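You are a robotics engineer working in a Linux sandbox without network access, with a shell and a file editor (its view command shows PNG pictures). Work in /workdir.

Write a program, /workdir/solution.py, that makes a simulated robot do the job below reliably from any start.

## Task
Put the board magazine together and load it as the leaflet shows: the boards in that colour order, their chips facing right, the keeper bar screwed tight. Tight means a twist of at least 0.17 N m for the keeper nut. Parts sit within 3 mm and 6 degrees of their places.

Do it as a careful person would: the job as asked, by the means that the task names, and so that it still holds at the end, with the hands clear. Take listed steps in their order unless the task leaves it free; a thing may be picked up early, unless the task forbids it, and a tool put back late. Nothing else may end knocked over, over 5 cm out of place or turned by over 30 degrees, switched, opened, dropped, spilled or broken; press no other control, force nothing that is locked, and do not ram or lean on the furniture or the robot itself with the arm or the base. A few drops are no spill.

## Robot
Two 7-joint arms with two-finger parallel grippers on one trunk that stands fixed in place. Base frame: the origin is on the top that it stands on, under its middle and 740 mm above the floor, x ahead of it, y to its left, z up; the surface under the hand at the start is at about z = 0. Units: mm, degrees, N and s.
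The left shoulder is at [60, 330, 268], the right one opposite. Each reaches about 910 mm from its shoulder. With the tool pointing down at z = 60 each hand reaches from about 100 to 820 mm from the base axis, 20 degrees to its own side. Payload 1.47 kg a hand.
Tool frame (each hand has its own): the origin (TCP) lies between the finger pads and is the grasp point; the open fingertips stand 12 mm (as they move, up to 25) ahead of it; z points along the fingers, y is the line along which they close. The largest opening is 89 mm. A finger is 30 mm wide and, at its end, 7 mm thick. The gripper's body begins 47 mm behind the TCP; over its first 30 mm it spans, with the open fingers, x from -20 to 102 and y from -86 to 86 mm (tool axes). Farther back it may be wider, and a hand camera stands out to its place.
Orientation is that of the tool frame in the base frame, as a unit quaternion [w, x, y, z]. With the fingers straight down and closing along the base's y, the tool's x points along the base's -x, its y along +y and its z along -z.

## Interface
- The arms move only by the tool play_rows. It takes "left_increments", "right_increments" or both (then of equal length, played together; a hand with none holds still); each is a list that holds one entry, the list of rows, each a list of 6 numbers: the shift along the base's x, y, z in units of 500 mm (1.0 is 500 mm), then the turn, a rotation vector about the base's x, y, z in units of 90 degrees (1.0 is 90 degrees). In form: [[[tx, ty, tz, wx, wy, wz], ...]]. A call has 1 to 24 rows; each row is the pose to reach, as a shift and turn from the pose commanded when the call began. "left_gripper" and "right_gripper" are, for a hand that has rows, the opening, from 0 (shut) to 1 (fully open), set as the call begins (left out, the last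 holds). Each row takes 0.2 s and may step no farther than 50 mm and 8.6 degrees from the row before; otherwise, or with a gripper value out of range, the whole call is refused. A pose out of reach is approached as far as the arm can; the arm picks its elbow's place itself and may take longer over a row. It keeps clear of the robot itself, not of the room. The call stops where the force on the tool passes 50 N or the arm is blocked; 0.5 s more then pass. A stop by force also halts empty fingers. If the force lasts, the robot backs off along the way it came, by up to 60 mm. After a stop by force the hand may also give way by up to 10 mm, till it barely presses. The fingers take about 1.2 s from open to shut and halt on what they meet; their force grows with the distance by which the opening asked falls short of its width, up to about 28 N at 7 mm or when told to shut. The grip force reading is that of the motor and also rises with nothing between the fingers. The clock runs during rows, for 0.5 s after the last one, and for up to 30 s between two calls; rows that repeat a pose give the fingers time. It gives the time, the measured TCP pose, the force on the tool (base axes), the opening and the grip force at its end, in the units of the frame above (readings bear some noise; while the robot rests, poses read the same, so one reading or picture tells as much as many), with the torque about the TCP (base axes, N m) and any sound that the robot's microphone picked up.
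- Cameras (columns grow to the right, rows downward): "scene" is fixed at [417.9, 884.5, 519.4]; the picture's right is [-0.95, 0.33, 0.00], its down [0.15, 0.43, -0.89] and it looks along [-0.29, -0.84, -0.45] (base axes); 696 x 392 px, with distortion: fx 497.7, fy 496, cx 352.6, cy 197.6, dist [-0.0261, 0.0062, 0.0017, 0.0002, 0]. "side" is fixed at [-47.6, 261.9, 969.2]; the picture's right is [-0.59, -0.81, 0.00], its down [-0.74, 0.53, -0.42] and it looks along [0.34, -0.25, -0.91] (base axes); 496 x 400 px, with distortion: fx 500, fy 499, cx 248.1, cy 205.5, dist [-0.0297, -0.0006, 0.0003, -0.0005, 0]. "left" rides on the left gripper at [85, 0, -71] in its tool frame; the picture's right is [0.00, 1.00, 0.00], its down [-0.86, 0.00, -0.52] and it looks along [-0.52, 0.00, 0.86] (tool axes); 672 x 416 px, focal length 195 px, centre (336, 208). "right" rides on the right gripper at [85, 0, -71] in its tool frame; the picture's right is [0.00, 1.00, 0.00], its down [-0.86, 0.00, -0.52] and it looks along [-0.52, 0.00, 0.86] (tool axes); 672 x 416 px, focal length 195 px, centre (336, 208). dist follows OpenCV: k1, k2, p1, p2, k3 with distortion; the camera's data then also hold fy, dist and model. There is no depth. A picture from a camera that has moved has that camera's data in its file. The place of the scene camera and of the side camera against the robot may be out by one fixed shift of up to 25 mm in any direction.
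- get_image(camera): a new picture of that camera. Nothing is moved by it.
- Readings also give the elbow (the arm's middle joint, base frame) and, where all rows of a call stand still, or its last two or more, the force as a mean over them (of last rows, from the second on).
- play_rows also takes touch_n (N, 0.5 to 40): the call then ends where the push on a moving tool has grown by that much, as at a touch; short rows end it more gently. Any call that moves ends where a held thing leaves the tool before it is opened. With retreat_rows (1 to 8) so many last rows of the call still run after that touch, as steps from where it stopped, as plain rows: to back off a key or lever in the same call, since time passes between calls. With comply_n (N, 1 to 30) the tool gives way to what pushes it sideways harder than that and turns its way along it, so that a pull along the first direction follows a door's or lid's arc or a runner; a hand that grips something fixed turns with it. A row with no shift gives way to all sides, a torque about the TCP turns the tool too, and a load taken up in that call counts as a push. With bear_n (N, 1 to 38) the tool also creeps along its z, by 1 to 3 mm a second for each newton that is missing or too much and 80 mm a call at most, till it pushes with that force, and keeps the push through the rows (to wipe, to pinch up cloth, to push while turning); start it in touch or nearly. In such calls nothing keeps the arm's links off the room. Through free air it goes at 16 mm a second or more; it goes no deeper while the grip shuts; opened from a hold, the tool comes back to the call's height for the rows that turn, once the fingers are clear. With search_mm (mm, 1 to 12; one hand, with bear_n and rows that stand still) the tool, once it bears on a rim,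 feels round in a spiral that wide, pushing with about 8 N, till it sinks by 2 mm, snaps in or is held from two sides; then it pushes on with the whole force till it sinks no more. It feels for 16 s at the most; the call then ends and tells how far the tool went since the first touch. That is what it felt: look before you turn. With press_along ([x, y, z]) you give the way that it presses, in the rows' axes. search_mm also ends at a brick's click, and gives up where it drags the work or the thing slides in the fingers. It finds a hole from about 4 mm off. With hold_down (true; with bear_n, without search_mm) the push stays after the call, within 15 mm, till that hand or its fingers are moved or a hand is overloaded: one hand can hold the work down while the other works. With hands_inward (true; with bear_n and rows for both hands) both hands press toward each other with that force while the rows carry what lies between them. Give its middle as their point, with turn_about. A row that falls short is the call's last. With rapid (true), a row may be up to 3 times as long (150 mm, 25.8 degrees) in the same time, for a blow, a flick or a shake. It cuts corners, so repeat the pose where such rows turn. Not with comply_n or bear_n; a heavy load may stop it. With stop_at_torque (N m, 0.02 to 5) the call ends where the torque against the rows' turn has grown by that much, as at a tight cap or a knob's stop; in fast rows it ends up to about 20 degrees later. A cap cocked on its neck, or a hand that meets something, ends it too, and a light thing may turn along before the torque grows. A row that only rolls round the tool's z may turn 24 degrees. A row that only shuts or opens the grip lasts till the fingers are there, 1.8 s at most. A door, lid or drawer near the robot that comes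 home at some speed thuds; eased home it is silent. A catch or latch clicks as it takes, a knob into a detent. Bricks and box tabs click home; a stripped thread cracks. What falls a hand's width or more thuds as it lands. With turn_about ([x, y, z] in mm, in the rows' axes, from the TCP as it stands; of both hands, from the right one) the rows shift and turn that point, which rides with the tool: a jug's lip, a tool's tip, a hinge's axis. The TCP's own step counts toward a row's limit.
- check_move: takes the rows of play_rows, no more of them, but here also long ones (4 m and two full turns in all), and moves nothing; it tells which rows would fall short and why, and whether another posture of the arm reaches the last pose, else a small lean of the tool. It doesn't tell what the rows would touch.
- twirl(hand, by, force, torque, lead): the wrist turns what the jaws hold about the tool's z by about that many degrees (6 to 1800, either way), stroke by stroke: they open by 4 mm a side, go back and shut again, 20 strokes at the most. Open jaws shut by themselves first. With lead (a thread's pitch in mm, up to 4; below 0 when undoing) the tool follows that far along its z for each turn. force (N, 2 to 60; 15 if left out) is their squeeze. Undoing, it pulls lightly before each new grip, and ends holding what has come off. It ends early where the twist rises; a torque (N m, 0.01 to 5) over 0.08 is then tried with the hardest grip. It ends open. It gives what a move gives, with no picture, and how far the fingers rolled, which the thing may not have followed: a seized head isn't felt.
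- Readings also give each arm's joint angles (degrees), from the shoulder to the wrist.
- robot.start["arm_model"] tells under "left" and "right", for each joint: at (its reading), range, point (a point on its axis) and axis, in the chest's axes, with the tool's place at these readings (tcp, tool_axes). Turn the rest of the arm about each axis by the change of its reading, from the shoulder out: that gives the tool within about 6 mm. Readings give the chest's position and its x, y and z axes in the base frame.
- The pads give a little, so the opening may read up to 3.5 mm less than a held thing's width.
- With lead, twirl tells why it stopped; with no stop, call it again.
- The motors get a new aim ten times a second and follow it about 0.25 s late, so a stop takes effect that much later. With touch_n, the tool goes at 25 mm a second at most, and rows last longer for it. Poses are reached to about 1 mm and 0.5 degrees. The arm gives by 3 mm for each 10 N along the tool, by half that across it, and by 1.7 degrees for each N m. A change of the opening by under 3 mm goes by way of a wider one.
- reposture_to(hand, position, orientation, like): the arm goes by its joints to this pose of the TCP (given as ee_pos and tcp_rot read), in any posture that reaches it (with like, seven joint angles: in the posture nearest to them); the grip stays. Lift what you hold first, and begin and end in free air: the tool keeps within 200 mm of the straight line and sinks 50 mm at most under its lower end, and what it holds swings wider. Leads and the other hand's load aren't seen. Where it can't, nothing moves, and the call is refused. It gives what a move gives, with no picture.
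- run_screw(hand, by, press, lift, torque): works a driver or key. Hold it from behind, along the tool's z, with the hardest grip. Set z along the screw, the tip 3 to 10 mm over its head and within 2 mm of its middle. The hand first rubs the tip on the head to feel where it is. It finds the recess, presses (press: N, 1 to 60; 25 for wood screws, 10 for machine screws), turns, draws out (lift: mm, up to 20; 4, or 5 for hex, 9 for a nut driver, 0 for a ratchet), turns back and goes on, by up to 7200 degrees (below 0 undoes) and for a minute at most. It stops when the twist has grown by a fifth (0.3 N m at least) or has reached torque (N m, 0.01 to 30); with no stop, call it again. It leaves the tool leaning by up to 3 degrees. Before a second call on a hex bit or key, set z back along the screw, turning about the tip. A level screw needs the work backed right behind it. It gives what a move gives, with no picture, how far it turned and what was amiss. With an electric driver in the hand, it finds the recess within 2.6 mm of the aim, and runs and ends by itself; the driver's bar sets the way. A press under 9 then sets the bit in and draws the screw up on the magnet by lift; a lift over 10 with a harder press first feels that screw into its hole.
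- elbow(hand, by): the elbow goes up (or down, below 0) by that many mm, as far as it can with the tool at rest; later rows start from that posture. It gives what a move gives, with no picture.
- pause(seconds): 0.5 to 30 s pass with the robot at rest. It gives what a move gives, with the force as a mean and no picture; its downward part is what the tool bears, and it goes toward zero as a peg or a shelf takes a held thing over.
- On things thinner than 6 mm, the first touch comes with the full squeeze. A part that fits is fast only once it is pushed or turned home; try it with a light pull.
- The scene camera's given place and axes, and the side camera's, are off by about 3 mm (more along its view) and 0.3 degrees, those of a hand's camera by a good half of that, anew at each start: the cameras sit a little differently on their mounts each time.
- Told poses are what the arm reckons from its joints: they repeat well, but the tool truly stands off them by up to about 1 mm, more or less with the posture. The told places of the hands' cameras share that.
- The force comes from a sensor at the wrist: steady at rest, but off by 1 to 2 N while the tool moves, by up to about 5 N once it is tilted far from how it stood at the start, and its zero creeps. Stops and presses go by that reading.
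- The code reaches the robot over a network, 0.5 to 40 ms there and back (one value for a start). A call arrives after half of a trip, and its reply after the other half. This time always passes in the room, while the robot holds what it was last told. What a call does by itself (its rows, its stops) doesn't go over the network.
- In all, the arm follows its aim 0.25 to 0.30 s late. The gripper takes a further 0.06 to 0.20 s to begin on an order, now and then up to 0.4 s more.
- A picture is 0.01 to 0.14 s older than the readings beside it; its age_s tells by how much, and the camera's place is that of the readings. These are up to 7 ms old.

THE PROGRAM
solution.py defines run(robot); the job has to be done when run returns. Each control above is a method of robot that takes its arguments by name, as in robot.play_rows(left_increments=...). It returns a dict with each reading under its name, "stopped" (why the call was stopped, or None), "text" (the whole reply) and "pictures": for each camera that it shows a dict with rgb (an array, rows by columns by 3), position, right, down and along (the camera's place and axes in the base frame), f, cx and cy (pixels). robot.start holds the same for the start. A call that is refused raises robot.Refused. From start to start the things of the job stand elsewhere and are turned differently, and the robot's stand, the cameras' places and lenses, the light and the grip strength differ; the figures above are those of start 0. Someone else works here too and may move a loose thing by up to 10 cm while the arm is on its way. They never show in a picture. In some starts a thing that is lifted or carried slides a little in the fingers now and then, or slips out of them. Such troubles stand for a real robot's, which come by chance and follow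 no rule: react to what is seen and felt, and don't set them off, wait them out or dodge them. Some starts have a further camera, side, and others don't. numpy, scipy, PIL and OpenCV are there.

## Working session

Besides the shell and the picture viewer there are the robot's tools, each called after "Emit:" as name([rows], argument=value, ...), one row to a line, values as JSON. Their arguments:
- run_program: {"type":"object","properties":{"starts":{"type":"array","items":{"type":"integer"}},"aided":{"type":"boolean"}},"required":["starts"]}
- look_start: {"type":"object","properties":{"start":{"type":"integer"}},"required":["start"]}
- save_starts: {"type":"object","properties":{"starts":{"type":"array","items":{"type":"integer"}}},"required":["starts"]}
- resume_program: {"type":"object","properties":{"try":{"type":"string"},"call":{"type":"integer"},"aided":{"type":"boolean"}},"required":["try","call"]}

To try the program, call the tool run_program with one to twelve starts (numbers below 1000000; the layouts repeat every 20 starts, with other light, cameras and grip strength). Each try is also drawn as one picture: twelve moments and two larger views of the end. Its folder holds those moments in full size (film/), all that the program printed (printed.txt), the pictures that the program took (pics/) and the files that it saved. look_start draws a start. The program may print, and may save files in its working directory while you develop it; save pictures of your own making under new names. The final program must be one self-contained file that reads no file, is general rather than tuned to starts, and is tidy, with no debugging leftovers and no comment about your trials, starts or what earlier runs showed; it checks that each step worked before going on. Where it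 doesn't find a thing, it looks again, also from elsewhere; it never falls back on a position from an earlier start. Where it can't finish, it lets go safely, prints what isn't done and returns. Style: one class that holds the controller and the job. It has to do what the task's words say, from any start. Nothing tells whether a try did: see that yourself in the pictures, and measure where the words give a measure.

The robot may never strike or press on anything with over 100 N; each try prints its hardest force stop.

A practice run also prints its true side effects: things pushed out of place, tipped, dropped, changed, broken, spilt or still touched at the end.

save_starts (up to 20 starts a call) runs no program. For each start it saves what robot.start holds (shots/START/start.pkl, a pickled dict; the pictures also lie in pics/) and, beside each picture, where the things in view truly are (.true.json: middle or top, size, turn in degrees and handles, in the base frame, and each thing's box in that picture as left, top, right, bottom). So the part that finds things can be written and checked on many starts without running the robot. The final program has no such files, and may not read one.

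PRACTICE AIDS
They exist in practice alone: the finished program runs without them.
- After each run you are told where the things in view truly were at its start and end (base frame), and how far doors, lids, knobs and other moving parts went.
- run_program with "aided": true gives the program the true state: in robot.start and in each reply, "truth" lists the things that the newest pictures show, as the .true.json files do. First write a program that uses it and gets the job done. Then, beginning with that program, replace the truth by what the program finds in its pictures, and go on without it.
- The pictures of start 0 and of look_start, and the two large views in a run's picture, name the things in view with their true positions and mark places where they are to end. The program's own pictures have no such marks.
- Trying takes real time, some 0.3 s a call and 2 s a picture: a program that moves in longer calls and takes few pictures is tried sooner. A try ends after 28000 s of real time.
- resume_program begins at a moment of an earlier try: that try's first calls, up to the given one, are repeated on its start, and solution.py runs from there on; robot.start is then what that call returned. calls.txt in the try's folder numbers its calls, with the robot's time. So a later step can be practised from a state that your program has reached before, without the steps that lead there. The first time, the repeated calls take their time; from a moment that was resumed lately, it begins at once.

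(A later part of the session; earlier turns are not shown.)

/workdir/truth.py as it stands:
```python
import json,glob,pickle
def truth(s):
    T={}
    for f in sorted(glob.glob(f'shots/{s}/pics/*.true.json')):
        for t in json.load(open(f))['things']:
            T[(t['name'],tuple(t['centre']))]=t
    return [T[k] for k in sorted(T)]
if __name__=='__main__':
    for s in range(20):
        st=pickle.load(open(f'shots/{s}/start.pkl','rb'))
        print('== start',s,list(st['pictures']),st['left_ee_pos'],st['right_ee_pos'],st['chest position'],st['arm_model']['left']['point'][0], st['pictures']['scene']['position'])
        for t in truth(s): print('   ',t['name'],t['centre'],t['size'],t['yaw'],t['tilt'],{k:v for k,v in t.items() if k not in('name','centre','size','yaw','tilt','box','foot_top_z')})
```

View /workdir/v/a.png

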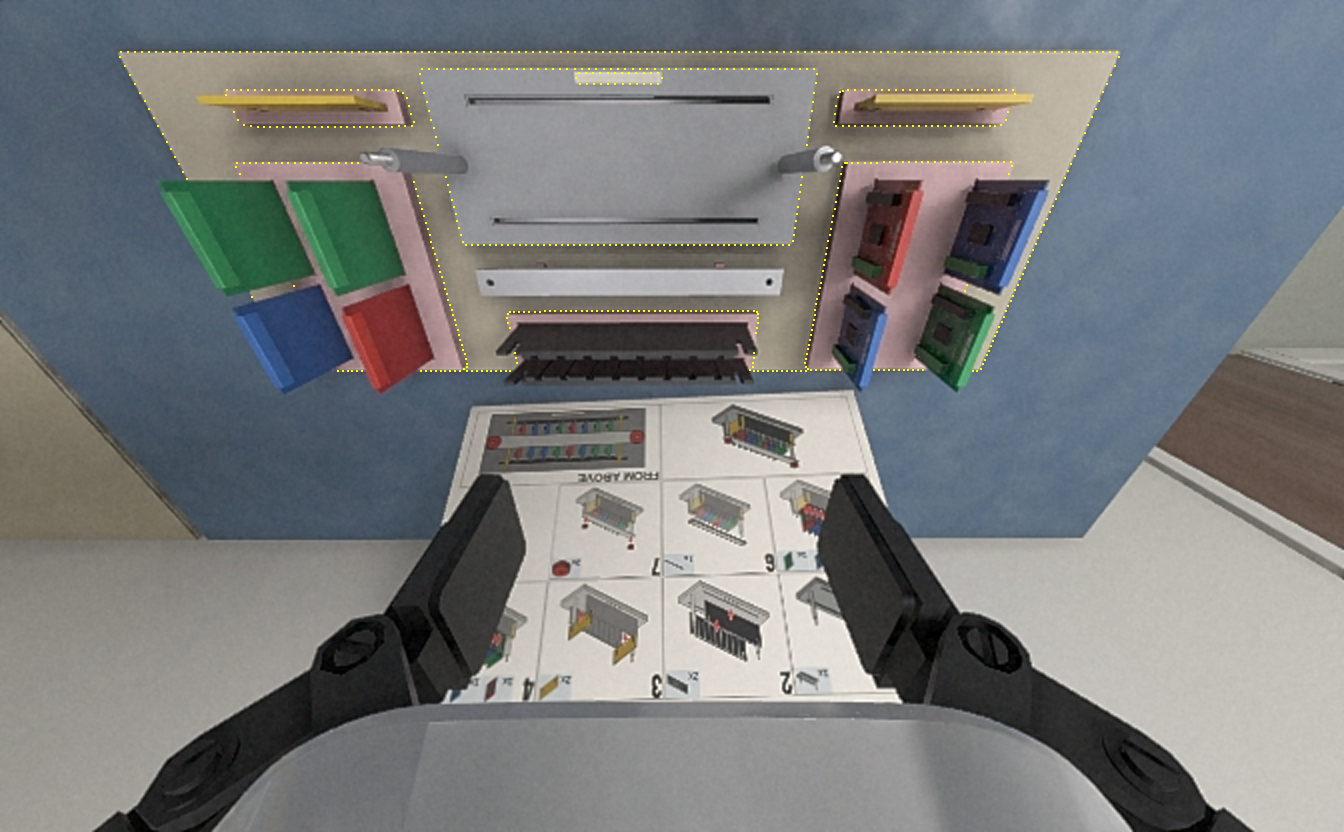

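```bash
cd /workdir && ls && cat src/a_geom.py
```

```text
_core.py
base.py
cal0.pkl
cam.py
dev.py
edgefit.py
job.py
kin.py
log.txt
m2.py
meas.py
mont.py
pics
rect.py
runs
shots
show.py
solution.py
src
start0
t1.py
truth.py
v
"""Builds the board magazine from its kit and loads it as the leaflet shows.

Poses are 4 x 4 matrices (mm). The job is planned in the kit's frame: its origin lies on the table under the
middle of the magazine's base, x points away from the robot, y to the left and z up. Every picture is first
matched to a model of the kit, so that parts, their places and the hands are all measured against the kit.
"""
from types import SimpleNamespace

import cv2
import numpy as np
from scipy.optimize import least_squares
from scipy.spatial.transform import Rotation


# ---------------------------------------------------------------- poses

def shift(x=0.0, y=0.0, z=0.0):
    pose = np.eye(4)
    pose[:3, 3] = x, y, z
    return pose


def twist(six):
    """The pose of a shift (mm) and a rotation vector (degrees)."""
    pose = shift(*six[:3])
    pose[:3, :3] = cv2.Rodrigues(np.radians(np.array(six[3:], float)))[0]
    return pose


def untwist(pose):
    return np.r_[pose[:3, 3], Rotation.from_matrix(pose[:3, :3]).as_rotvec(degrees=True)]


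def turn(x=0.0, y=0.0, z=0.0):
    return twist([0, 0, 0, x, y, z])


def frame(origin, x, y, z):
    pose = np.eye(4)
    pose[:3] = np.column_stack([x, y, z, origin])
    return pose


def squared(pose):
    """The pose with its axes made exactly square to each other."""
    left, _, right = np.linalg.svd(pose[:3, :3])
    return frame(pose[:3, 3], *(left @ right).T)


def step_between(start, goal):
    """The shift and the rotation vector, both in the outer axes, that lead from one pose to another."""
    return np.r_[goal[:3, 3] - start[:3, 3], untwist(goal @ start.T)[3:]]


def stepped(start, six):
    pose = turn(*six[3:]) @ start
    pose[:3, 3] = start[:3, 3] + six[:3]
    return pose


def moved(pose, points):
    return np.asarray(points, float) @ pose[..., :3, :3].swapaxes(-1, -2) + (
        pose[:3, 3] if pose.ndim == 2 else pose[:, None, :3, 3])


def unit(vector):
    return vector / np.maximum(np.linalg.norm(vector, axis=-1, keepdims=True), 1e-9)


def heading(pose):
    return np.degrees(np.arctan2(pose[1, 0], pose[0, 0]))


inverse = np.linalg.inv
length = np.linalg.norm
DOWN = turn(y=180)


# ---------------------------------------------------------------- solids: boxes and cylinders

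SOLID = np.dtype([('box', float, (4, 4)), ('paint', 'U8'), ('round', bool)])


def solid(x, y, z, paint='robot', is_round=False):
    """A box, or the upright cylinder in it. Each side is given as its two ends or as half its length."""
    ends = np.array([sorted(side) if np.ndim(side) else (-side, side) for side in (x, y, z)], float)
    box = shift(*ends.mean(1)) @ np.diag([*np.diff(ends)[:, 0] / 2, 1])
    return np.array([(box, paint, is_round)], SOLID)


def placed(pose, solids):
    solids = solids.copy()
    solids['box'] = pose @ solids['box']
    return solids


def joined(*groups):
    return np.concatenate([np.zeros(0, SOLID), *groups])


def strut(start, end, half_x, half_y, is_round=False):
    """A link of the robot from one point to another."""
    along = unit(np.subtract(end, start))
    across = unit(np.cross(along, (1, 0, 0) if abs(along[0]) < 0.9 else (0, 1, 0)))
    link = solid(half_x, half_y, (0, length(np.subtract(end, start))), is_round=is_round)
    return placed(frame(start, np.cross(across, along), across, along), link)


def clearance(first, second, most=60.0):
    """The gap between two groups of solids, by separating axes; below zero where they overlap."""
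    def bounds(solids):
        return solids['box'][:, :3, 3], np.abs(solids['box'][:, :3, :3]).sum(2)

    def extent(solids, axes):
        span = np.abs(axes @ solids['box'][:, :3, :3])
        flat = np.where(solids['round'][:, None], np.hypot(span[..., 0], span[..., 1]), span[..., :2].sum(2))
        return flat + span[..., 2]

    (middle_a, half_a), (middle_b, half_b) = bounds(first), bounds(second)
    i, j = np.nonzero((np.abs(middle_a[:, None] - middle_b) - half_a[:, None] - half_b).max(2) < most)
    if not len(i):
        return most
    a, b, apart = first[i], second[j], (middle_a[i] - middle_b[j])[:, None]
    axes_a, axes_b = (unit(s['box'][:, :3, :3].swapaxes(1, 2)) for s in (a, b))
    radial = [apart - (apart * axes).sum(2, keepdims=True) * axes for axes in (axes_a, axes_b)]
    crossed = np.cross(axes_a[:, :, None], axes_b[:, None]).reshape(-1, 9, 3)
    axes = np.concatenate([axes_a, axes_b, crossed, *radial], 1)
    gaps = np.abs((unit(axes) * apart).sum(2)) - extent(a, unit(axes)) - extent(b, unit(axes))
    return min(most, np.where(length(axes, axis=2) > 1e-3, gaps, -np.inf).max(1).min())


def cast(origin, rays, solids):
    """For each ray: how many ray lengths away it first meets a solid, and which one (-1 for none)."""
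    into = inverse(solids['box'])
    start = moved(into, [origin]).astype(np.float32)
    along = (rays @ into[:, :3, :3].swapaxes(1, 2)).astype(np.float32)
    along[np.abs(along) < 1e-9] = 1e-9
    middle, half = -start / along, 1 / np.abs(along)
    enter, leave = (middle - half).max(2), (middle + half).min(2)
    start, along, is_round = start[solids['round'], :, :2], along[solids['round'], :, :2], solids['round']
    speed = (along ** 2).sum(2)
    middle = -(start * along).sum(2) / speed
    room = 1 - ((start + middle[..., None] * along) ** 2).sum(2)
    half = np.sign(room) * np.sqrt(np.abs(room) / speed)
    enter[is_round] = np.maximum(enter[is_round], middle - half)
    leave[is_round] = np.minimum(leave[is_round], middle + half)
    enter[(enter > leave) | (enter < 0)] = np.inf
    reach = enter.min(0)
    return reach, np.where(np.isfinite(reach), enter.argmin(0), -1)


def prism_edges(sides):
    """The edges of a unit prism: both ends and the normals of the two faces that meet there."""
    edges = []
    for k in range(sides):
        a, b, face, next_face = ((np.cos(t), np.sin(t), 0) for t in
                                 2 * np.pi / sides * (k + np.array([-0.5, 0.5, 0, 1])))
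        a, b = (np.array(end) / np.cos(np.pi / sides) for end in (a, b))
        up = np.array([0, 0, 1])
        edges += [(a + up, b + up, face, up), (a - up, b - up, face, -up), (b - up, b + up, face, next_face)]
    return np.array(edges, float)


EDGES = {False: prism_edges(4), True: prism_edges(24)}
```

```bash
cd /workdir && cat src/b_model.py src/c_vision.py dev.py t1.py
```

```text
# ---------------------------------------------------------------- the kit and its parts

PAINT = {'table': (80, 105, 130), 'beige': (170, 160, 135), 'foam': (205, 170, 165), 'grey': (140, 140, 140),
         'label': (215, 208, 185), 'black': (55, 55, 53), 'bright': (245, 245, 240), 'steel': (150, 150, 145),
         'yellow': (200, 170, 50), 'red': (170, 45, 45), 'green': (45, 130, 65), 'blue': (45, 80, 160),
         'room': (150, 146, 135)}
COLOURS = ('red', 'green', 'blue')
SIDES = (1, -1)
STUD_Y, STUD_TOP = 123.5, 136.5

KIT = joined(
    solid((-69, 181), 360, (0, 8), 'beige'),
    solid(56, 138, (8, 28), 'grey'),
    solid((-54, -48), 30, (28, 28.3), 'label'),
    solid((118, 174), 118.3, (8, 20), 'foam'),
    *(solid((-2, 174.6), (s * 175.3, s * 304.1), (8, 20), 'foam') for s in SIDES),
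    *(solid((-46, -26), (s * 162, s * 286), (8, 20), 'foam') for s in SIDES))
KIT_FITTINGS = joined(
    solid(1200, 1200, (-50, 0), 'table'),
    *(solid((75, 101), (s * 76, s * 84), (8, 16), 'foam') for s in SIDES),
    *(placed(shift(y=s * STUD_Y), solid(radius, radius, (28, top), 'steel', True))
      for s in SIDES for radius, top in ((7, 117), (4, STUD_TOP))))

LEAFLET_LEAN = 60.0
LEAFLET = joined(placed(turn(y=-LEAFLET_LEAN), solid((0, 297), 210, (-4, 0), 'bright')),
                 solid((0, 190), 210, (0, 4), 'bright'))


def wall_solids():
    """Like all flat parts, the wall lies along its x with its top toward z. Its ribs face -y."""
    return joined(solid(108, 2, (-36, 14), 'black'), solid(93.3, 2, (14, 36), 'black'),
                  solid(88, (-5, -2), (-22, 36), 'black'),
                  *(solid((s * 97.7, s * 108), 2, (14, 36), 'black') for s in SIDES))


def plate_solids():
    return joined(solid(52, 2, (0, 22), 'yellow'), solid(36.1, 2, (-22, 0), 'yellow'),
                  *(solid((s * 40.5, s * 52), 2, (-22, 0), 'yellow') for s in SIDES))


def board_solids(colour):
    """The chips face -y."""
    return joined(solid(36, 0.8, 44, colour), solid(30, 3.5, (32, 44), colour),
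                  solid((-28, -20), (-6.8, -0.8), 24, 'black'), solid((19.5, 28.5), (-6.8, -0.8), 24, 'green'))


def bar_solids():
    return joined(solid(135, 11, 3.9, 'steel'), solid(135, 11, (3.9, 4), 'bright'),
                  *(placed(shift(x=s * STUD_Y), solid(4.5, 4.5, (4, 4.05), 'black', True)) for s in SIDES))


def nut_solids():
    return solid(12, 12, 7, 'red', True)


# ---------------------------------------------------------------- the robot

HANDS = ('left', 'right')
FULL_OPENING = 88.8
MAST = joined(solid(52, 52, (0, 85), is_round=True), solid((-110, 72), 26, (85, 117)),
              strut((-10, 0, 110), (-110, 0, 510), 16, 16, True))


def fingertip(opening):
    """How far the fingertips stand ahead of the TCP."""
    return np.sqrt(55 ** 2 - (opening / 2 - 8.7) ** 2) - 30


def hand_solids(opening):
    """The gripper, its camera and the wrist, in the tool's frame."""
    tip, gap = fingertip(opening), opening / 2
    knee_y, knee_z = (np.interp(opening, (0, 30, 60, 89), run) for run in ((46, 60, 71, 80), (-43, -48, -56, -68)))
    fingers = [piece for s in SIDES for piece in (
        solid(16, (s * gap, s * (gap + 7)), (tip - 40, tip)),
        solid(8.5, (s * gap, s * (gap + 14.6)), (tip - 40, tip - 10.5)),
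        solid(14, (s * gap, s * (gap + 21)), (tip - 50, tip - 34)),
        strut((0, s * (gap + 15), tip - 42), (0, s * knee_y, knee_z), 6, 6),
        strut((0, s * knee_y, knee_z), (0, s * 42, -82), 6, 6),
        strut((0, s * (gap + 9), tip - 45), (0, s * 16, -62), 13, 6))]
    return joined(*fingers, solid((-25, 35), 54, (-80, -47)), solid(38, 54, (-150, -80)),
                  solid(39, 39, (-290, -150), is_round=True), solid((-57, -30), 16, (-120, -80)),
                  solid((35, 80), 8, (-125, -88)), solid((66, 108), 20, (-104, -62)))


def arm_model(start, hand):
    given, chest = start['arm_model'][hand], np.array(start['chest position'])
    axes = unit(np.array(given['axis'], float))
    return SimpleNamespace(at=np.array(given['at']), limits=np.array(given['range']).T, axes=axes,
                           points=np.array(given['point']) + chest, cross=np.cross(axes[:, None], -np.eye(3)),
                           tool=squared(frame(given['tcp'] + chest, *given['tool_axes'])))


def forward(arm, joints):
    """The tool's pose, and a point on each joint's axis with that axis."""
    angle = np.radians(joints - arm.at)[:, None, None]
    links = np.tile(np.eye(4), (7, 1, 1))
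    links[:, :3, :3] += np.sin(angle) * arm.cross + (1 - np.cos(angle)) * (arm.cross @ arm.cross)
    links[:, :3, 3] = arm.points - np.einsum('kij,kj->ki', links[:, :3, :3], arm.points)
    for k in range(1, 7):
        links[k] = links[k - 1] @ links[k]
    points = np.einsum('kij,kj->ki', links[:, :3, :3], arm.points) + links[:, :3, 3]
    return links[6] @ arm.tool, points, np.einsum('kij,kj->ki', links[:, :3, :3], arm.axes)


def follow(arm, goal, joints, rounds=8, elbow_up=0):
    """The joint angles that the least change leads to at the goal, or None if they are out of range.
    In the first elbow_up rounds the elbow is also raised, and the wrist's rolls may wrap round."""
    joints = np.array(joints, float)
    for k in range(rounds):
        tool, points, axes = forward(arm, joints)
        error = np.r_[(goal - tool)[:3, 3] / 300, cv2.Rodrigues(goal[:3, :3] @ tool[:3, :3].T)[0][:, 0]]
        if k >= elbow_up and length(error) < 1e-3:
            inside = (joints > arm.limits[0] + 3) & (joints < arm.limits[1] - 3)
            return joints if inside.all() else None
        jacobian = np.vstack([np.cross(axes, tool[:3, 3] - points).T / 300, axes.T])
        solver = jacobian.T @ inverse(jacobian @ jacobian.T + 1e-4 * np.eye(6))
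        change = solver @ error
        if k < elbow_up:
            rise = np.r_[np.cross(axes[:3], points[3] - points[:3])[:, 2] / 300, 0, 0, 0, 0]
            rise[2] -= 0.15 * np.radians(joints[2])
            change += (np.eye(7) - solver @ jacobian) @ rise
        joints += np.degrees(change) * min(1, 0.35 / max(np.abs(change).max(), 1e-9))
        if elbow_up:
            joints[[4, 6]] = (joints[[4, 6]] + 180) % 360 - 180
            joints[[3, 5]] = np.maximum(joints[[3, 5]], 5)
    return None


def posture(arm, goal):
    """Joint angles with the elbow up that reach the goal, or None."""
    wrist = moved(goal, (0, 0, -250)) - arm.points[0]
    joints = np.array([-np.degrees(np.arctan2(wrist[1], wrist[0])), -15, 0, 140, 0, 65, 0])
    tool, _, axes = forward(arm, joints)
    joints[6] = untwist(goal @ tool.T)[3:] @ axes[6]
    return follow(arm, goal, joints, rounds=40, elbow_up=22)


def arm_solids(arm, joints):
    """The column, the upper arm and the forearm, in the base frame."""
    _, points, _ = forward(arm, joints)
    foot = points[0] * (1, 1, 0)
    return joined(strut(foot, foot + (0, 0, 14), 64, 64, True), strut(foot, points[0] + (0, 0, 45), 48, 48, True),
                  strut(points[1], points[3], 52, 52, True), strut(points[3], points[5], 48, 48, True),
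                  strut(points[5], points[6], 42, 42, True))


# ---------------------------------------------------------------- pictures

def tint(rgb):
    """Lightness and two colour ratios, as logarithms: shade and colour cast drop out of their differences."""
    red, green, blue = np.moveaxis(np.asarray(rgb, np.float32) + 12, -1, 0)
    return np.stack([0.35 * np.log(red + green + blue), np.log(red / green), np.log((red + green) / (2 * blue))], -1)


TINT = {paint: tint(rgb) for paint, rgb in PAINT.items()}


def make_view(picture):
    """A hand camera's picture, balanced on the white of the gripper at its lower edge."""
    rgb = picture['rgb'].astype(np.float32)
    white = np.median(rgb[-45:-5, rgb.shape[1] // 2 - 100:rgb.shape[1] // 2 + 100].reshape(-1, 3), 0) + 1
    rgb *= np.clip(white.mean() / white, 0.8, 1.25)
    told = squared(frame(*(picture[key] for key in ('position', 'right', 'down', 'along'))))
    return SimpleNamespace(rgb=rgb, tint=tint(rgb), focal=picture['f'], told=told,
                           centre=np.array([picture['cx'], picture['cy']]) - 0.5)


def project(view, points):
    """The pixels of points, and their depths."""
    local = (points - view.pose[:3, 3]) @ view.pose[:3, :3]
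    return view.centre + view.focal * local[..., :2] / np.maximum(local[..., 2:], 1), local[..., 2]


def rays_through(view, pixels):
    """The rays through pixels, each one unit deep."""
    return np.column_stack([(pixels - view.centre) / view.focal, np.ones(len(pixels))]) @ view.pose[:3, :3].T


def in_picture(view, pixels, margin=4):
    return ((pixels > margin) & (pixels < np.array(view.rgb.shape[1::-1]) - 1 - margin)).all(-1)


def sample(image, pixels):
    grid = pixels.reshape(len(pixels), -1, 2).astype(np.float32)
    values = cv2.remap(image, grid, None, cv2.INTER_LINEAR, borderMode=cv2.BORDER_REPLICATE)
    return values.reshape(pixels.shape[:-1] + image.shape[2:])


def silhouette(eye, piece, spacing):
    """Points on the outline of one solid, with the outline's direction there."""
    edges = EDGES[bool(piece['round'])]
    facing = edges[:, 2:] @ moved(inverse(piece['box']), eye) > 1
    ends = moved(piece['box'], edges[facing[:, 0] != facing[:, 1], :2])
    span = ends[:, 1] - ends[:, 0]
    counts = np.maximum(np.round(length(span, axis=1) / spacing).astype(int), int(piece['round']))
    share = np.concatenate([[]] + [(np.arange(n) + 0.5) / max(n, 1) for n in counts])
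    edge = np.repeat(np.arange(len(ends)), counts)
    return ends[edge, 0] + share[:, None] * span[edge], unit(span)[edge]


def outline(view, solids, others, spacing):
    """The points where the solids should stand out in the picture: for each its place, its pixel,
    the outward direction there and the change of tint that is expected across it."""
    eye, scene = view.pose[:3, 3], joined(solids, others, view.robot)
    found = [silhouette(eye, piece, spacing) for piece in solids]
    points, along = (np.vstack(column) for column in zip(*found))
    owner = np.repeat(np.arange(len(solids)), [len(f[0]) for f in found])
    pixels, depth = project(view, points)
    keep = (depth > 20) & in_picture(view, pixels) & (solids['paint'][owner] != 'steel')
    points, along, owner, pixels, depth = (a[keep] for a in (points, along, owner, pixels, depth))
    normal = unit(project(view, points + along)[0] - pixels)[:, ::-1] * (1, -1)
    inward = project(view, 0.98 * points + 0.02 * solids['box'][owner, :3, 3])[0] - pixels
    normal *= -np.sign((inward * normal).sum(1, keepdims=True))
    probes = np.vstack([pixels - 1.2 * normal, pixels + 1.5 * normal, pixels])
    reach, hit = (a.reshape(3, -1) for a in cast(eye, rays_through(view, probes), scene))
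    paints = np.append(scene['paint'], 'room')
    tints = np.array([TINT.get(paint, TINT['room']) for paint in paints])
    contrast = tints[owner] - tints[hit[1]]
    contrast[np.abs(contrast[:, 0]) < 0.11, 0] = 0
    keep = ((paints[hit[0]] == paints[owner]) & (hit[0] >= 0) & (hit[0] < len(solids)) & (reach[2] > depth - 1.5)
            & (paints[hit[1]] != 'robot') & (length(contrast, axis=1) > 0.08))
    return points[keep], pixels[keep], normal[keep], contrast[keep]


def edge_profiles(view, pose, solids, others, offsets, spacing):
    """Across each outline point: how well the picture shows the expected edge at each offset (pixels), how
    sharply it changes there, and how far the point moves across for each part of a small twist of the pose."""
    points, pixels, normal, contrast = outline(view, placed(pose, solids), others, spacing)
    if not len(points):
        return np.zeros((0, len(offsets))), np.zeros((0, len(offsets))), np.zeros((0, 6))
    wider = np.r_[offsets[0] - (1, 0.5), offsets, offsets[-1] + (0.5, 1)]
    line = pixels[:, None] + wider[:, None] * normal[:, None]
    sideways = (normal[:, ::-1] * (1, -1))[:, None]
    tints, rgb = (sum(sample(image, line + k * sideways) for k in (-1.2, 0, 1.2)) / 3 for image in (view.tint, view.rgb))
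    match = np.einsum('nsc,nc->ns', tints[:, :-4] - tints[:, 4:], contrast / (contrast ** 2).sum(1, keepdims=True))
    sharpness = length(rgb[:, 1:-3] - rgb[:, 3:-1], axis=2)
    depth = project(view, points)[1][:, None]
    across = np.column_stack([normal * view.focal, -((pixels - view.centre) * normal).sum(1)]) / depth
    across = across @ view.pose[:3, :3].T @ pose[:3, :3]
    return match, sharpness, np.hstack([across, np.radians(np.cross(moved(inverse(pose), points), across))])


def best_twist(match, slopes, offsets, spread):
    """Searches the twists within about twice the spread for the one that lays most points on edges."""
    random = np.random.default_rng(0)
    some = random.permutation(len(match))[:350]
    match, slopes = np.clip(match[some] / 0.5, 0, 1).astype(np.float32), slopes[some]
    best = np.zeros((1, 6))
    for scale, blur in ((1.0, 3.0), (0.45, 2.0), (0.2, 1.2), (0.08, 0.6)):
        soft = cv2.GaussianBlur(match, (25, 1), blur)
        tried = np.vstack([best, best[random.integers(len(best), size=1200)]
                           + random.normal(size=(1200, 6)) * spread * scale])
        index = np.clip(np.round((tried @ slopes.T - offsets[0]) * 2).astype(int), 0, len(offsets) - 1)
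        score = soft[np.arange(len(soft)), index].mean(1) - 0.002 * ((tried / spread) ** 2).sum(1)
        best = tried[np.argsort(-score)[:12]]
    return best[0]


def fit_pose(views, solids, others, guess, spread, spacing=3.0):
    """Moves solids from a guessed pose till their outline lies on the edges in the views. The spread tells how
    far the guess may be out (mm and degrees, in its own axes). Also gives the share of the outline that is seen."""
    pose, spread = guess, np.array(spread, float)
    for reach, window in ((30, None), (6, 2.5), (4, 1.5)):
        offsets = np.arange(-reach, reach + 0.1, 0.5)
        match, sharpness, slopes = (np.vstack(column) for column in zip(
            *(edge_profiles(view, pose, solids, others, offsets, spacing) for view in views)))
        if len(match) < 12:
            return guess, 0.0
        if window is None:
            pose = pose @ twist(best_twist(match, slopes, offsets, spread))
            continue
        rows, change, so_far = np.arange(len(match)), np.zeros(6), untwist(inverse(guess) @ pose)
        for _ in range(4):
            peak = np.where(np.abs(offsets - (slopes @ change)[:, None]) <= window, match, -9).argmax(1)
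            seen = match[rows, peak] > 0.15
            close = np.abs(offsets - offsets[peak, None]) <= 1
            peak = np.clip(np.where(close, sharpness, -1).argmax(1), 1, len(offsets) - 2)
            before, top, after = (sharpness[rows, peak + k] for k in (-1, 0, 1))
            bend = np.minimum(before - 2 * top + after, -1e-6)
            found = offsets[peak] + np.clip(0.25 * (before - after) / bend, -0.25, 0.25)
            for _ in range(3):
                weight = seen / (1 + ((found - slopes @ change) / (0.3 * window)) ** 2) / 0.8 ** 2
                change = np.linalg.solve((slopes.T * weight) @ slopes + np.diag(spread ** -2),
                                         slopes.T @ (weight * found) - so_far / spread ** 2)
        pose = pose @ twist(change)
    return pose, float(np.mean(seen & (np.abs(found - slopes @ change) < 1.0)))


def top_view(view, image, height, corner, size, scale):
    """The picture laid on a level plane: rows along x and columns along y from the corner on."""
    x, y = np.meshgrid(*(corner[k] + scale * np.arange(size[k] / scale) for k in (0, 1)), indexing='ij')
    pixels, depth = project(view, np.stack([x, y, np.full_like(x, height)], -1))
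    return sample(image, pixels), in_picture(view, pixels) & (depth > 20)
import pickle,sys,time,importlib.util,glob
open('/workdir/_core.py','w').write(''.join(open(f).read() for f in sorted(glob.glob('/workdir/src/[a-z]_*.py'))))
from _core import *
np.set_printoptions(precision=2,suppress=True,linewidth=200)
from truth import truth
def start(s): return pickle.load(open(f'/workdir/shots/{s}/start.pkl','rb'))
def origin(s):
    b=[t for t in truth(s) if t['name']=='keeper bar'][0]['centre']; return np.array([b[0]-88,b[1],0.])
def tpose(p,R): return frame(p,*np.array(R).T)
def qpose(p,q): return tpose(p,Rotation.from_quat([*q[1:],q[0]]).as_matrix())
def initial():
    P=[]
    for x,y,c in [(46,-200,'green'),(46,-280,'green'),(126,-280,'blue'),(126,-200,'red'),(126,280,'green'),(46,280,'blue'),(126,200,'blue'),(46,200,'red')]:
        P.append((shift(x,y,8)@turn(x=4)@shift(z=44),board_solids(c)))
    for s in (1,-1): P.append((shift(-36,s*225,30)@turn(z=90),plate_solids()))
    P.append((shift(129.5,0,44)@turn(z=90),wall_solids())); P.append((shift(162.5,0,44)@turn(z=-90),wall_solids()))
    P.append((shift(88,0,20)@turn(z=90),bar_solids()))
    return P
def draw(view,solids,others,sc=2,sp=3,im=None,col=(0,255,255)):
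    if im is None: im=cv2.resize(np.clip(255*(view.rgb[:,:,::-1]/255)**.8,0,255).astype(np.uint8),None,fx=sc,fy=sc,interpolation=cv2.INTER_CUBIC)
    for p in outline(view,solids,others,sp)[1]:
        q=np.round((p+.5)*sc-.5).astype(int); im[max(q[1],0):q[1]+1+(sc>1),max(q[0],0):q[0]+1+(sc>1)]=col
    return im
from dev import *
parts=joined(*(placed(T,s) for T,s in initial()))
out=[]
for s in range(20):
    st=start(s); K=shift(*origin(s))
    for h in HANDS:
        v=make_view(st['pictures'][h]); 
        rng=np.random.default_rng(s)
        K0=K@twist(rng.normal(size=6)*[3,3,0,0,0,.5])
        v.pose=inverse(K0)@v.told
        v.robot=joined(*(placed(inverse(K0)@qpose(st[g+'_ee_pos'],st[g+'_tcp_rot']),hand_solids(88.8)) for g in HANDS))
        t=time.time()
        T,q=fit_pose([v],KIT,joined(KIT_FITTINGS,parts),np.eye(4),[4,4,1.5,.2,.2,.7],5)
        v.pose=inverse(T)@v.pose
        d=untwist(inverse(inverse(K)@v.told)@v.pose); out.append(d)
        print(s,h[0],round(q,2),len(outline(v,KIT,joined(KIT_FITTINGS,parts),5)[0]),d,round(time.time()-t,2))
        if s==5 and h=='left': cv2.imwrite('v/a.png',draw(v,KIT,joined(KIT_FITTINGS,parts),sp=5))
print(np.mean(out,0),np.std(out,0))
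```

```bash
cd /workdir && cat base.py job.py
```

```text
import numpy as np, cv2, pickle, time
from scipy.spatial.transform import Rotation as Rot
np.set_printoptions(precision=2,suppress=True,linewidth=200)
def quat2R(q):
    return Rot.from_quat([q[1],q[2],q[3],q[0]]).as_matrix()
def R2quat(R): return [float(x) for x in np.roll(Rot.from_matrix(R).as_quat(),1)]
DOWN=np.diag([-1.0,1.0,-1.0])
def Rz(d): return Rot.from_euler('z',d,degrees=True).as_matrix()
def Ry(d): return Rot.from_euler('y',d,degrees=True).as_matrix()
def Rx(d): return Rot.from_euler('x',d,degrees=True).as_matrix()
LOG=open('log.txt','w')
def log(*a): print(*a,file=LOG,flush=True)
class Ctl:
    def __init__(s,robot):
        s.r=robot; s.last=robot.start; s.n=0; s.shots={}
        s.cmd={h:s.pose(h) for h in('left','right')}
    def pose(s,h): return np.array(s.last[h+'_ee_pos'],float),quat2R(s.last[h+'_tcp_rot'])
    def rep(s,h,tag,p=None,R=None):
        L=s.last;q,Q=s.pose(h)
        extra={k:v for k,v in L.items() if not k.startswith(('left_','right_','chest','left joints','right joints')) and k not in('text','t','pictures','truth') and v is not None}
        log(f"{L['t']:.1f}",h[0],tag,q,'' if p is None else f'e{q-p} r{Rot.from_matrix(Q@R.T).as_rotvec(degrees=True)}','F',L[h+'_contact_force'],'T',L[h+'_torque'],'op',L[h+'_opening'],'J',[int(j) for j in L[h+'_joint angles']],extra or '')
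    def move(s,h,p,R=None,grip=None,step=45,hold=0,tag='',**kw):
        p0,R0=s.cmd[h]; p=np.array(p,float); R=R0 if R is None else R
        rv=Rot.from_matrix(R@R0.T).as_rotvec(degrees=True)
        n=max(1,int(np.ceil(max(np.linalg.norm(p-p0)/step,np.linalg.norm(rv)/8))))
        k=0
        while k<n:
            m=min(24-hold,n-k)
            rows=[list((p-p0)*j/n/500)+list(rv*j/n/90) for j in range(1,m+1)]
            if k+m==n: rows+= [rows[-1]]*hold
            a={h+'_increments':[[[float(x) for x in r] for r in rows]]}
            if grip is not None: a[h+'_gripper']=grip
            s.last=s.r.play_rows(**a,**kw); k+=m
            if s.last['stopped']: break
        s.cmd[h]=(p,R)
        if s.last['stopped'] or 'bear_n' in kw or 'comply_n' in kw: s.cmd[h]=s.pose(h)
        s.rep(h,tag,p,R)
        return s.last
    def settle(s,h,p,R,n=2):
        for i in range(n):
            q,Q=s.pose(h); c,C=s.cmd[h]
            s.move(h,c+(p-q),R@Q.T@C,hold=1,tag='settle')
            q,Q=s.pose(h); log('   resid',q-p,Rot.from_matrix(Q@R.T).as_rotvec(degrees=True))
    def rel(s,h,d,**kw): return s.move(h,s.cmd[h][0]+np.array(d,float),**kw)
    def grip(s,h,mm):
        s.last=s.r.play_rows(**{h+'_increments':[[[0.]*6]*1],h+'_gripper':mm/88.8}); s.rep(h,'grip')
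    def shot(s,cam,name,names=()):
        r=s.r.get_image(camera=cam)
        p=r['pictures'][cam]; p['tcp']={h:s.pose(h) for h in s.cmd}; s.shots[name]=p
        pickle.dump(s.shots,open('shots.pkl','wb'))
        T=r.get('truth') or []
        for t in (T['things'] if isinstance(T,dict) else T):
            if any(n in t['name'] for n in names): log('   TRUE',t['name'],t['centre'],t['yaw'],t['tilt'],t['foot_top_z'])
        return p
    def F(s,h): return np.array(s.last[h+'_contact_force']),np.array(s.last[h+'_torque'])
    def sync(s,h): s.cmd[h]=s.pose(h)
    def go(s,h,p,R=None,**kw):
        """free-air move; filters the estimate of the commanded pose"""
        kw.setdefault('hold',1)
        s.move(h,p,R,**kw)
        if not s.last['stopped']:
            s.k[h]=s.k.get(h,3)+1; a=max(0.15,1/s.k[h])
            (c,C),(q,Q)=s.cmd[h],s.pose(h)
            if np.linalg.norm(c-q)>1.8: a=1; s.k[h]=1
            s.cmd[h]=(c+a*(q-c),Rot.from_rotvec(a*Rot.from_matrix(Q@C.T).as_rotvec()).as_matrix()@C)
    k={}
    def bear(s,h,n,rows,tag='bear',**kw):
        s.last=s.r.play_rows(**{h+'_increments':[[[0.]*6]*rows]},bear_n=n,**kw); s.sync(h); s.k[h]=0
        F,T=s.F(h)
        s.rep(h,tag)
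        return s.pose(h)[0]
def run(robot):
    c=Ctl(robot)
    O=np.array([234,120,0.])
    N=['red']
    def rp(h,p,R,like):
        try:
            c.last=robot.reposture_to(hand=h,position=[float(x) for x in p],orientation=R2quat(R),like=like); c.sync(h); c.rep(h,'reposture',np.array(p),R)
        except robot.Refused as e: log('REFUSED',e)
    h='right'
    c.go(h,O+[126,-200,200],DOWN,grip=26/88.8)
    c.go(h,O+[126,-200,109]); c.grip(h,0); c.shot(h,'own0',N)
    c.go(h,O+[126,-200,260]); c.go(h,[330,-60,300]); c.shot(h,'own1',N)
    up=Rx(-90)@Rz(90)@DOWN; dn=Rx(-90)@Rz(-90)@DOWN
    rp('left',[330,10,240],up,[25,-6,-19,161,94,86,-155]); c.shot('left','plain',N)
    c.go(h,[330,-60,300],Rz(-90)@DOWN); c.go('left',[330,60,240]); c.shot('left','edge',N)
    c.go('left',[330,60,330]); c.shot('left','g7')
    c.go(h,[330,-60,300],Rz(-135)@DOWN); c.go('left',[330,30,240]); c.shot('left','obl',N)
    c.go(h,[330,-60,300],Rz(-180)@DOWN); c.go('left',[330,10,240]); c.shot('left','chips',N)
    c.go('left',[330,60,330]); c.shot('left','gside'); c.go('left',[330,60,420]); c.shot('left','gside2')
    c.go(h,[330,-60,300],Rz(-90)@DOWN);c.go(h,[330,-60,300],DOWN)
    rp('left',[330,10,235],dn,[7,-6,-1,161,95,87,25]); c.shot('left','dn',N)
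    log(robot.check_move(left_increments=[[[0,-55/500,0,0,0,0]]])['text'])
    c.grip('left',84)
    c.go('left',[330,-45,235]); c.shot('left','dn2',N); c.shot('scene','sc')
    c.grip('left',0); c.shot('left','dn3',N)
    c.grip('right',16); c.go('right',[330,-60,380]); c.shot('left','dn4',N); c.shot('right','top',N)
    for op in (30,60,88.8):
        c.go('right',[330,-200,330],Rz(-90)@DOWN); c.grip('right',op); c.shot('scene',f'sc{op}')
    c.go('right',[300,-450,330],DOWN)
    rp('left',[360,-120,200],Rz(90)@DOWN,[40,0,0,130,0,50,-30]); c.shot('left','flatheld',N)
    c.go('left',[360,-120,60]); c.move('left',[360,-120,35],touch_n=5,hold=1); c.shot('left','laid0',N)
    c.grip('left',84); c.go('left',[360,-120,150]); c.shot('left','laid',N)
    c.go('left',[300,200,300])
    for op in (0,30,60,88.8):
        c.go('right',[330,-60,300],Rz(-90)@DOWN); c.grip('right',op)
        if op==0: rp('left',[330,60,330],up,[25,-6,-19,161,94,86,-155])
        c.shot('left',f'g{op}')
```

```bash
cd /workdir && cat truth.py show.py && ls runs runs/011_start1 | head -80 && python3 -c "
import json
print(open('shots/0/pics/'+sorted(__import__('os').listdir('shots/0/pics'))[0]).read()[:600])" ; ls shots/0 shots/0/pics; nproc; free -g
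```

```text
import json,glob,pickle
def truth(s):
    T={}
    for f in sorted(glob.glob(f'shots/{s}/pics/*.true.json')):
        for t in json.load(open(f))['things']:
            T[(t['name'],tuple(t['centre']))]=t
    return [T[k] for k in sorted(T)]
if __name__=='__main__':
    for s in range(20):
        st=pickle.load(open(f'shots/{s}/start.pkl','rb'))
        print('== start',s,list(st['pictures']),st['left_ee_pos'],st['right_ee_pos'],st['chest position'],st['arm_model']['left']['point'][0], st['pictures']['scene']['position'])
        for t in truth(s): print('   ',t['name'],t['centre'],t['size'],t['yaw'],t['tilt'],{k:v for k,v in t.items() if k not in('name','centre','size','yaw','tilt','box','foot_top_z')})
import sys,pickle,cv2,numpy as np
# show.py run cols scale r0:r1:c0:c1 names...
run,cols,sc,crop=sys.argv[1],int(sys.argv[2]),float(sys.argv[3]),[int(x) for x in sys.argv[4].split(':')]
S=pickle.load(open(run if run.endswith('.pkl') else f'runs/{run}/shots.pkl','rb'))
ims=[]
for k in sys.argv[5:]:
    im=cv2.resize(np.ascontiguousarray(S[k]['rgb'][crop[0]:crop[1],crop[2]:crop[3],::-1]),None,fx=sc,fy=sc,interpolation=cv2.INTER_CUBIC)
    im=(255*(im/255.)**0.75).astype(np.uint8)
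    cv2.putText(im,k,(3,15),0,0.55,(0,255,255),1); ims.append(im)
while len(ims)%cols: ims.append(ims[0]*0)
cv2.imwrite('v/a.png',np.vstack([np.hstack(ims[i:i+cols]) for i in range(0,len(ims),cols)]))
runs:
002_start0
003_start0
004_start0
005_start0
006_start0
007_start0
008_start0
009_start0
010_start0
011_start1
011_start2
011_start3
011_start4
012_start0

runs/011_start1:
calls.txt
film
film.png
log.txt
pics
printed.txt
shots.pkl
solution.py
{"position": [366.3, 238.7, 334.5], "right": [0.002, 1.0, 0.0024], "down": [0.857, -0.0029, 0.5152], "along": [0.5152, 0.001, -0.857], "f": 195.1, "cx": 336.0, "cy": 208.0, "age_s": 0.038}
shots/0:
pics
start.pkl

shots/0/pics:
000_left.json
000_left.png
000_left.true.json
000_right.json
000_right.png
000_right.true.json
000_scene.json
000_scene.png
000_scene.true.json
000_side.json
000_side.png
000_side.true.json
2
               total        used        free      shared  buff/cache   available
Mem:               3           0           3           0           0           3
Swap:              0           0           0
```

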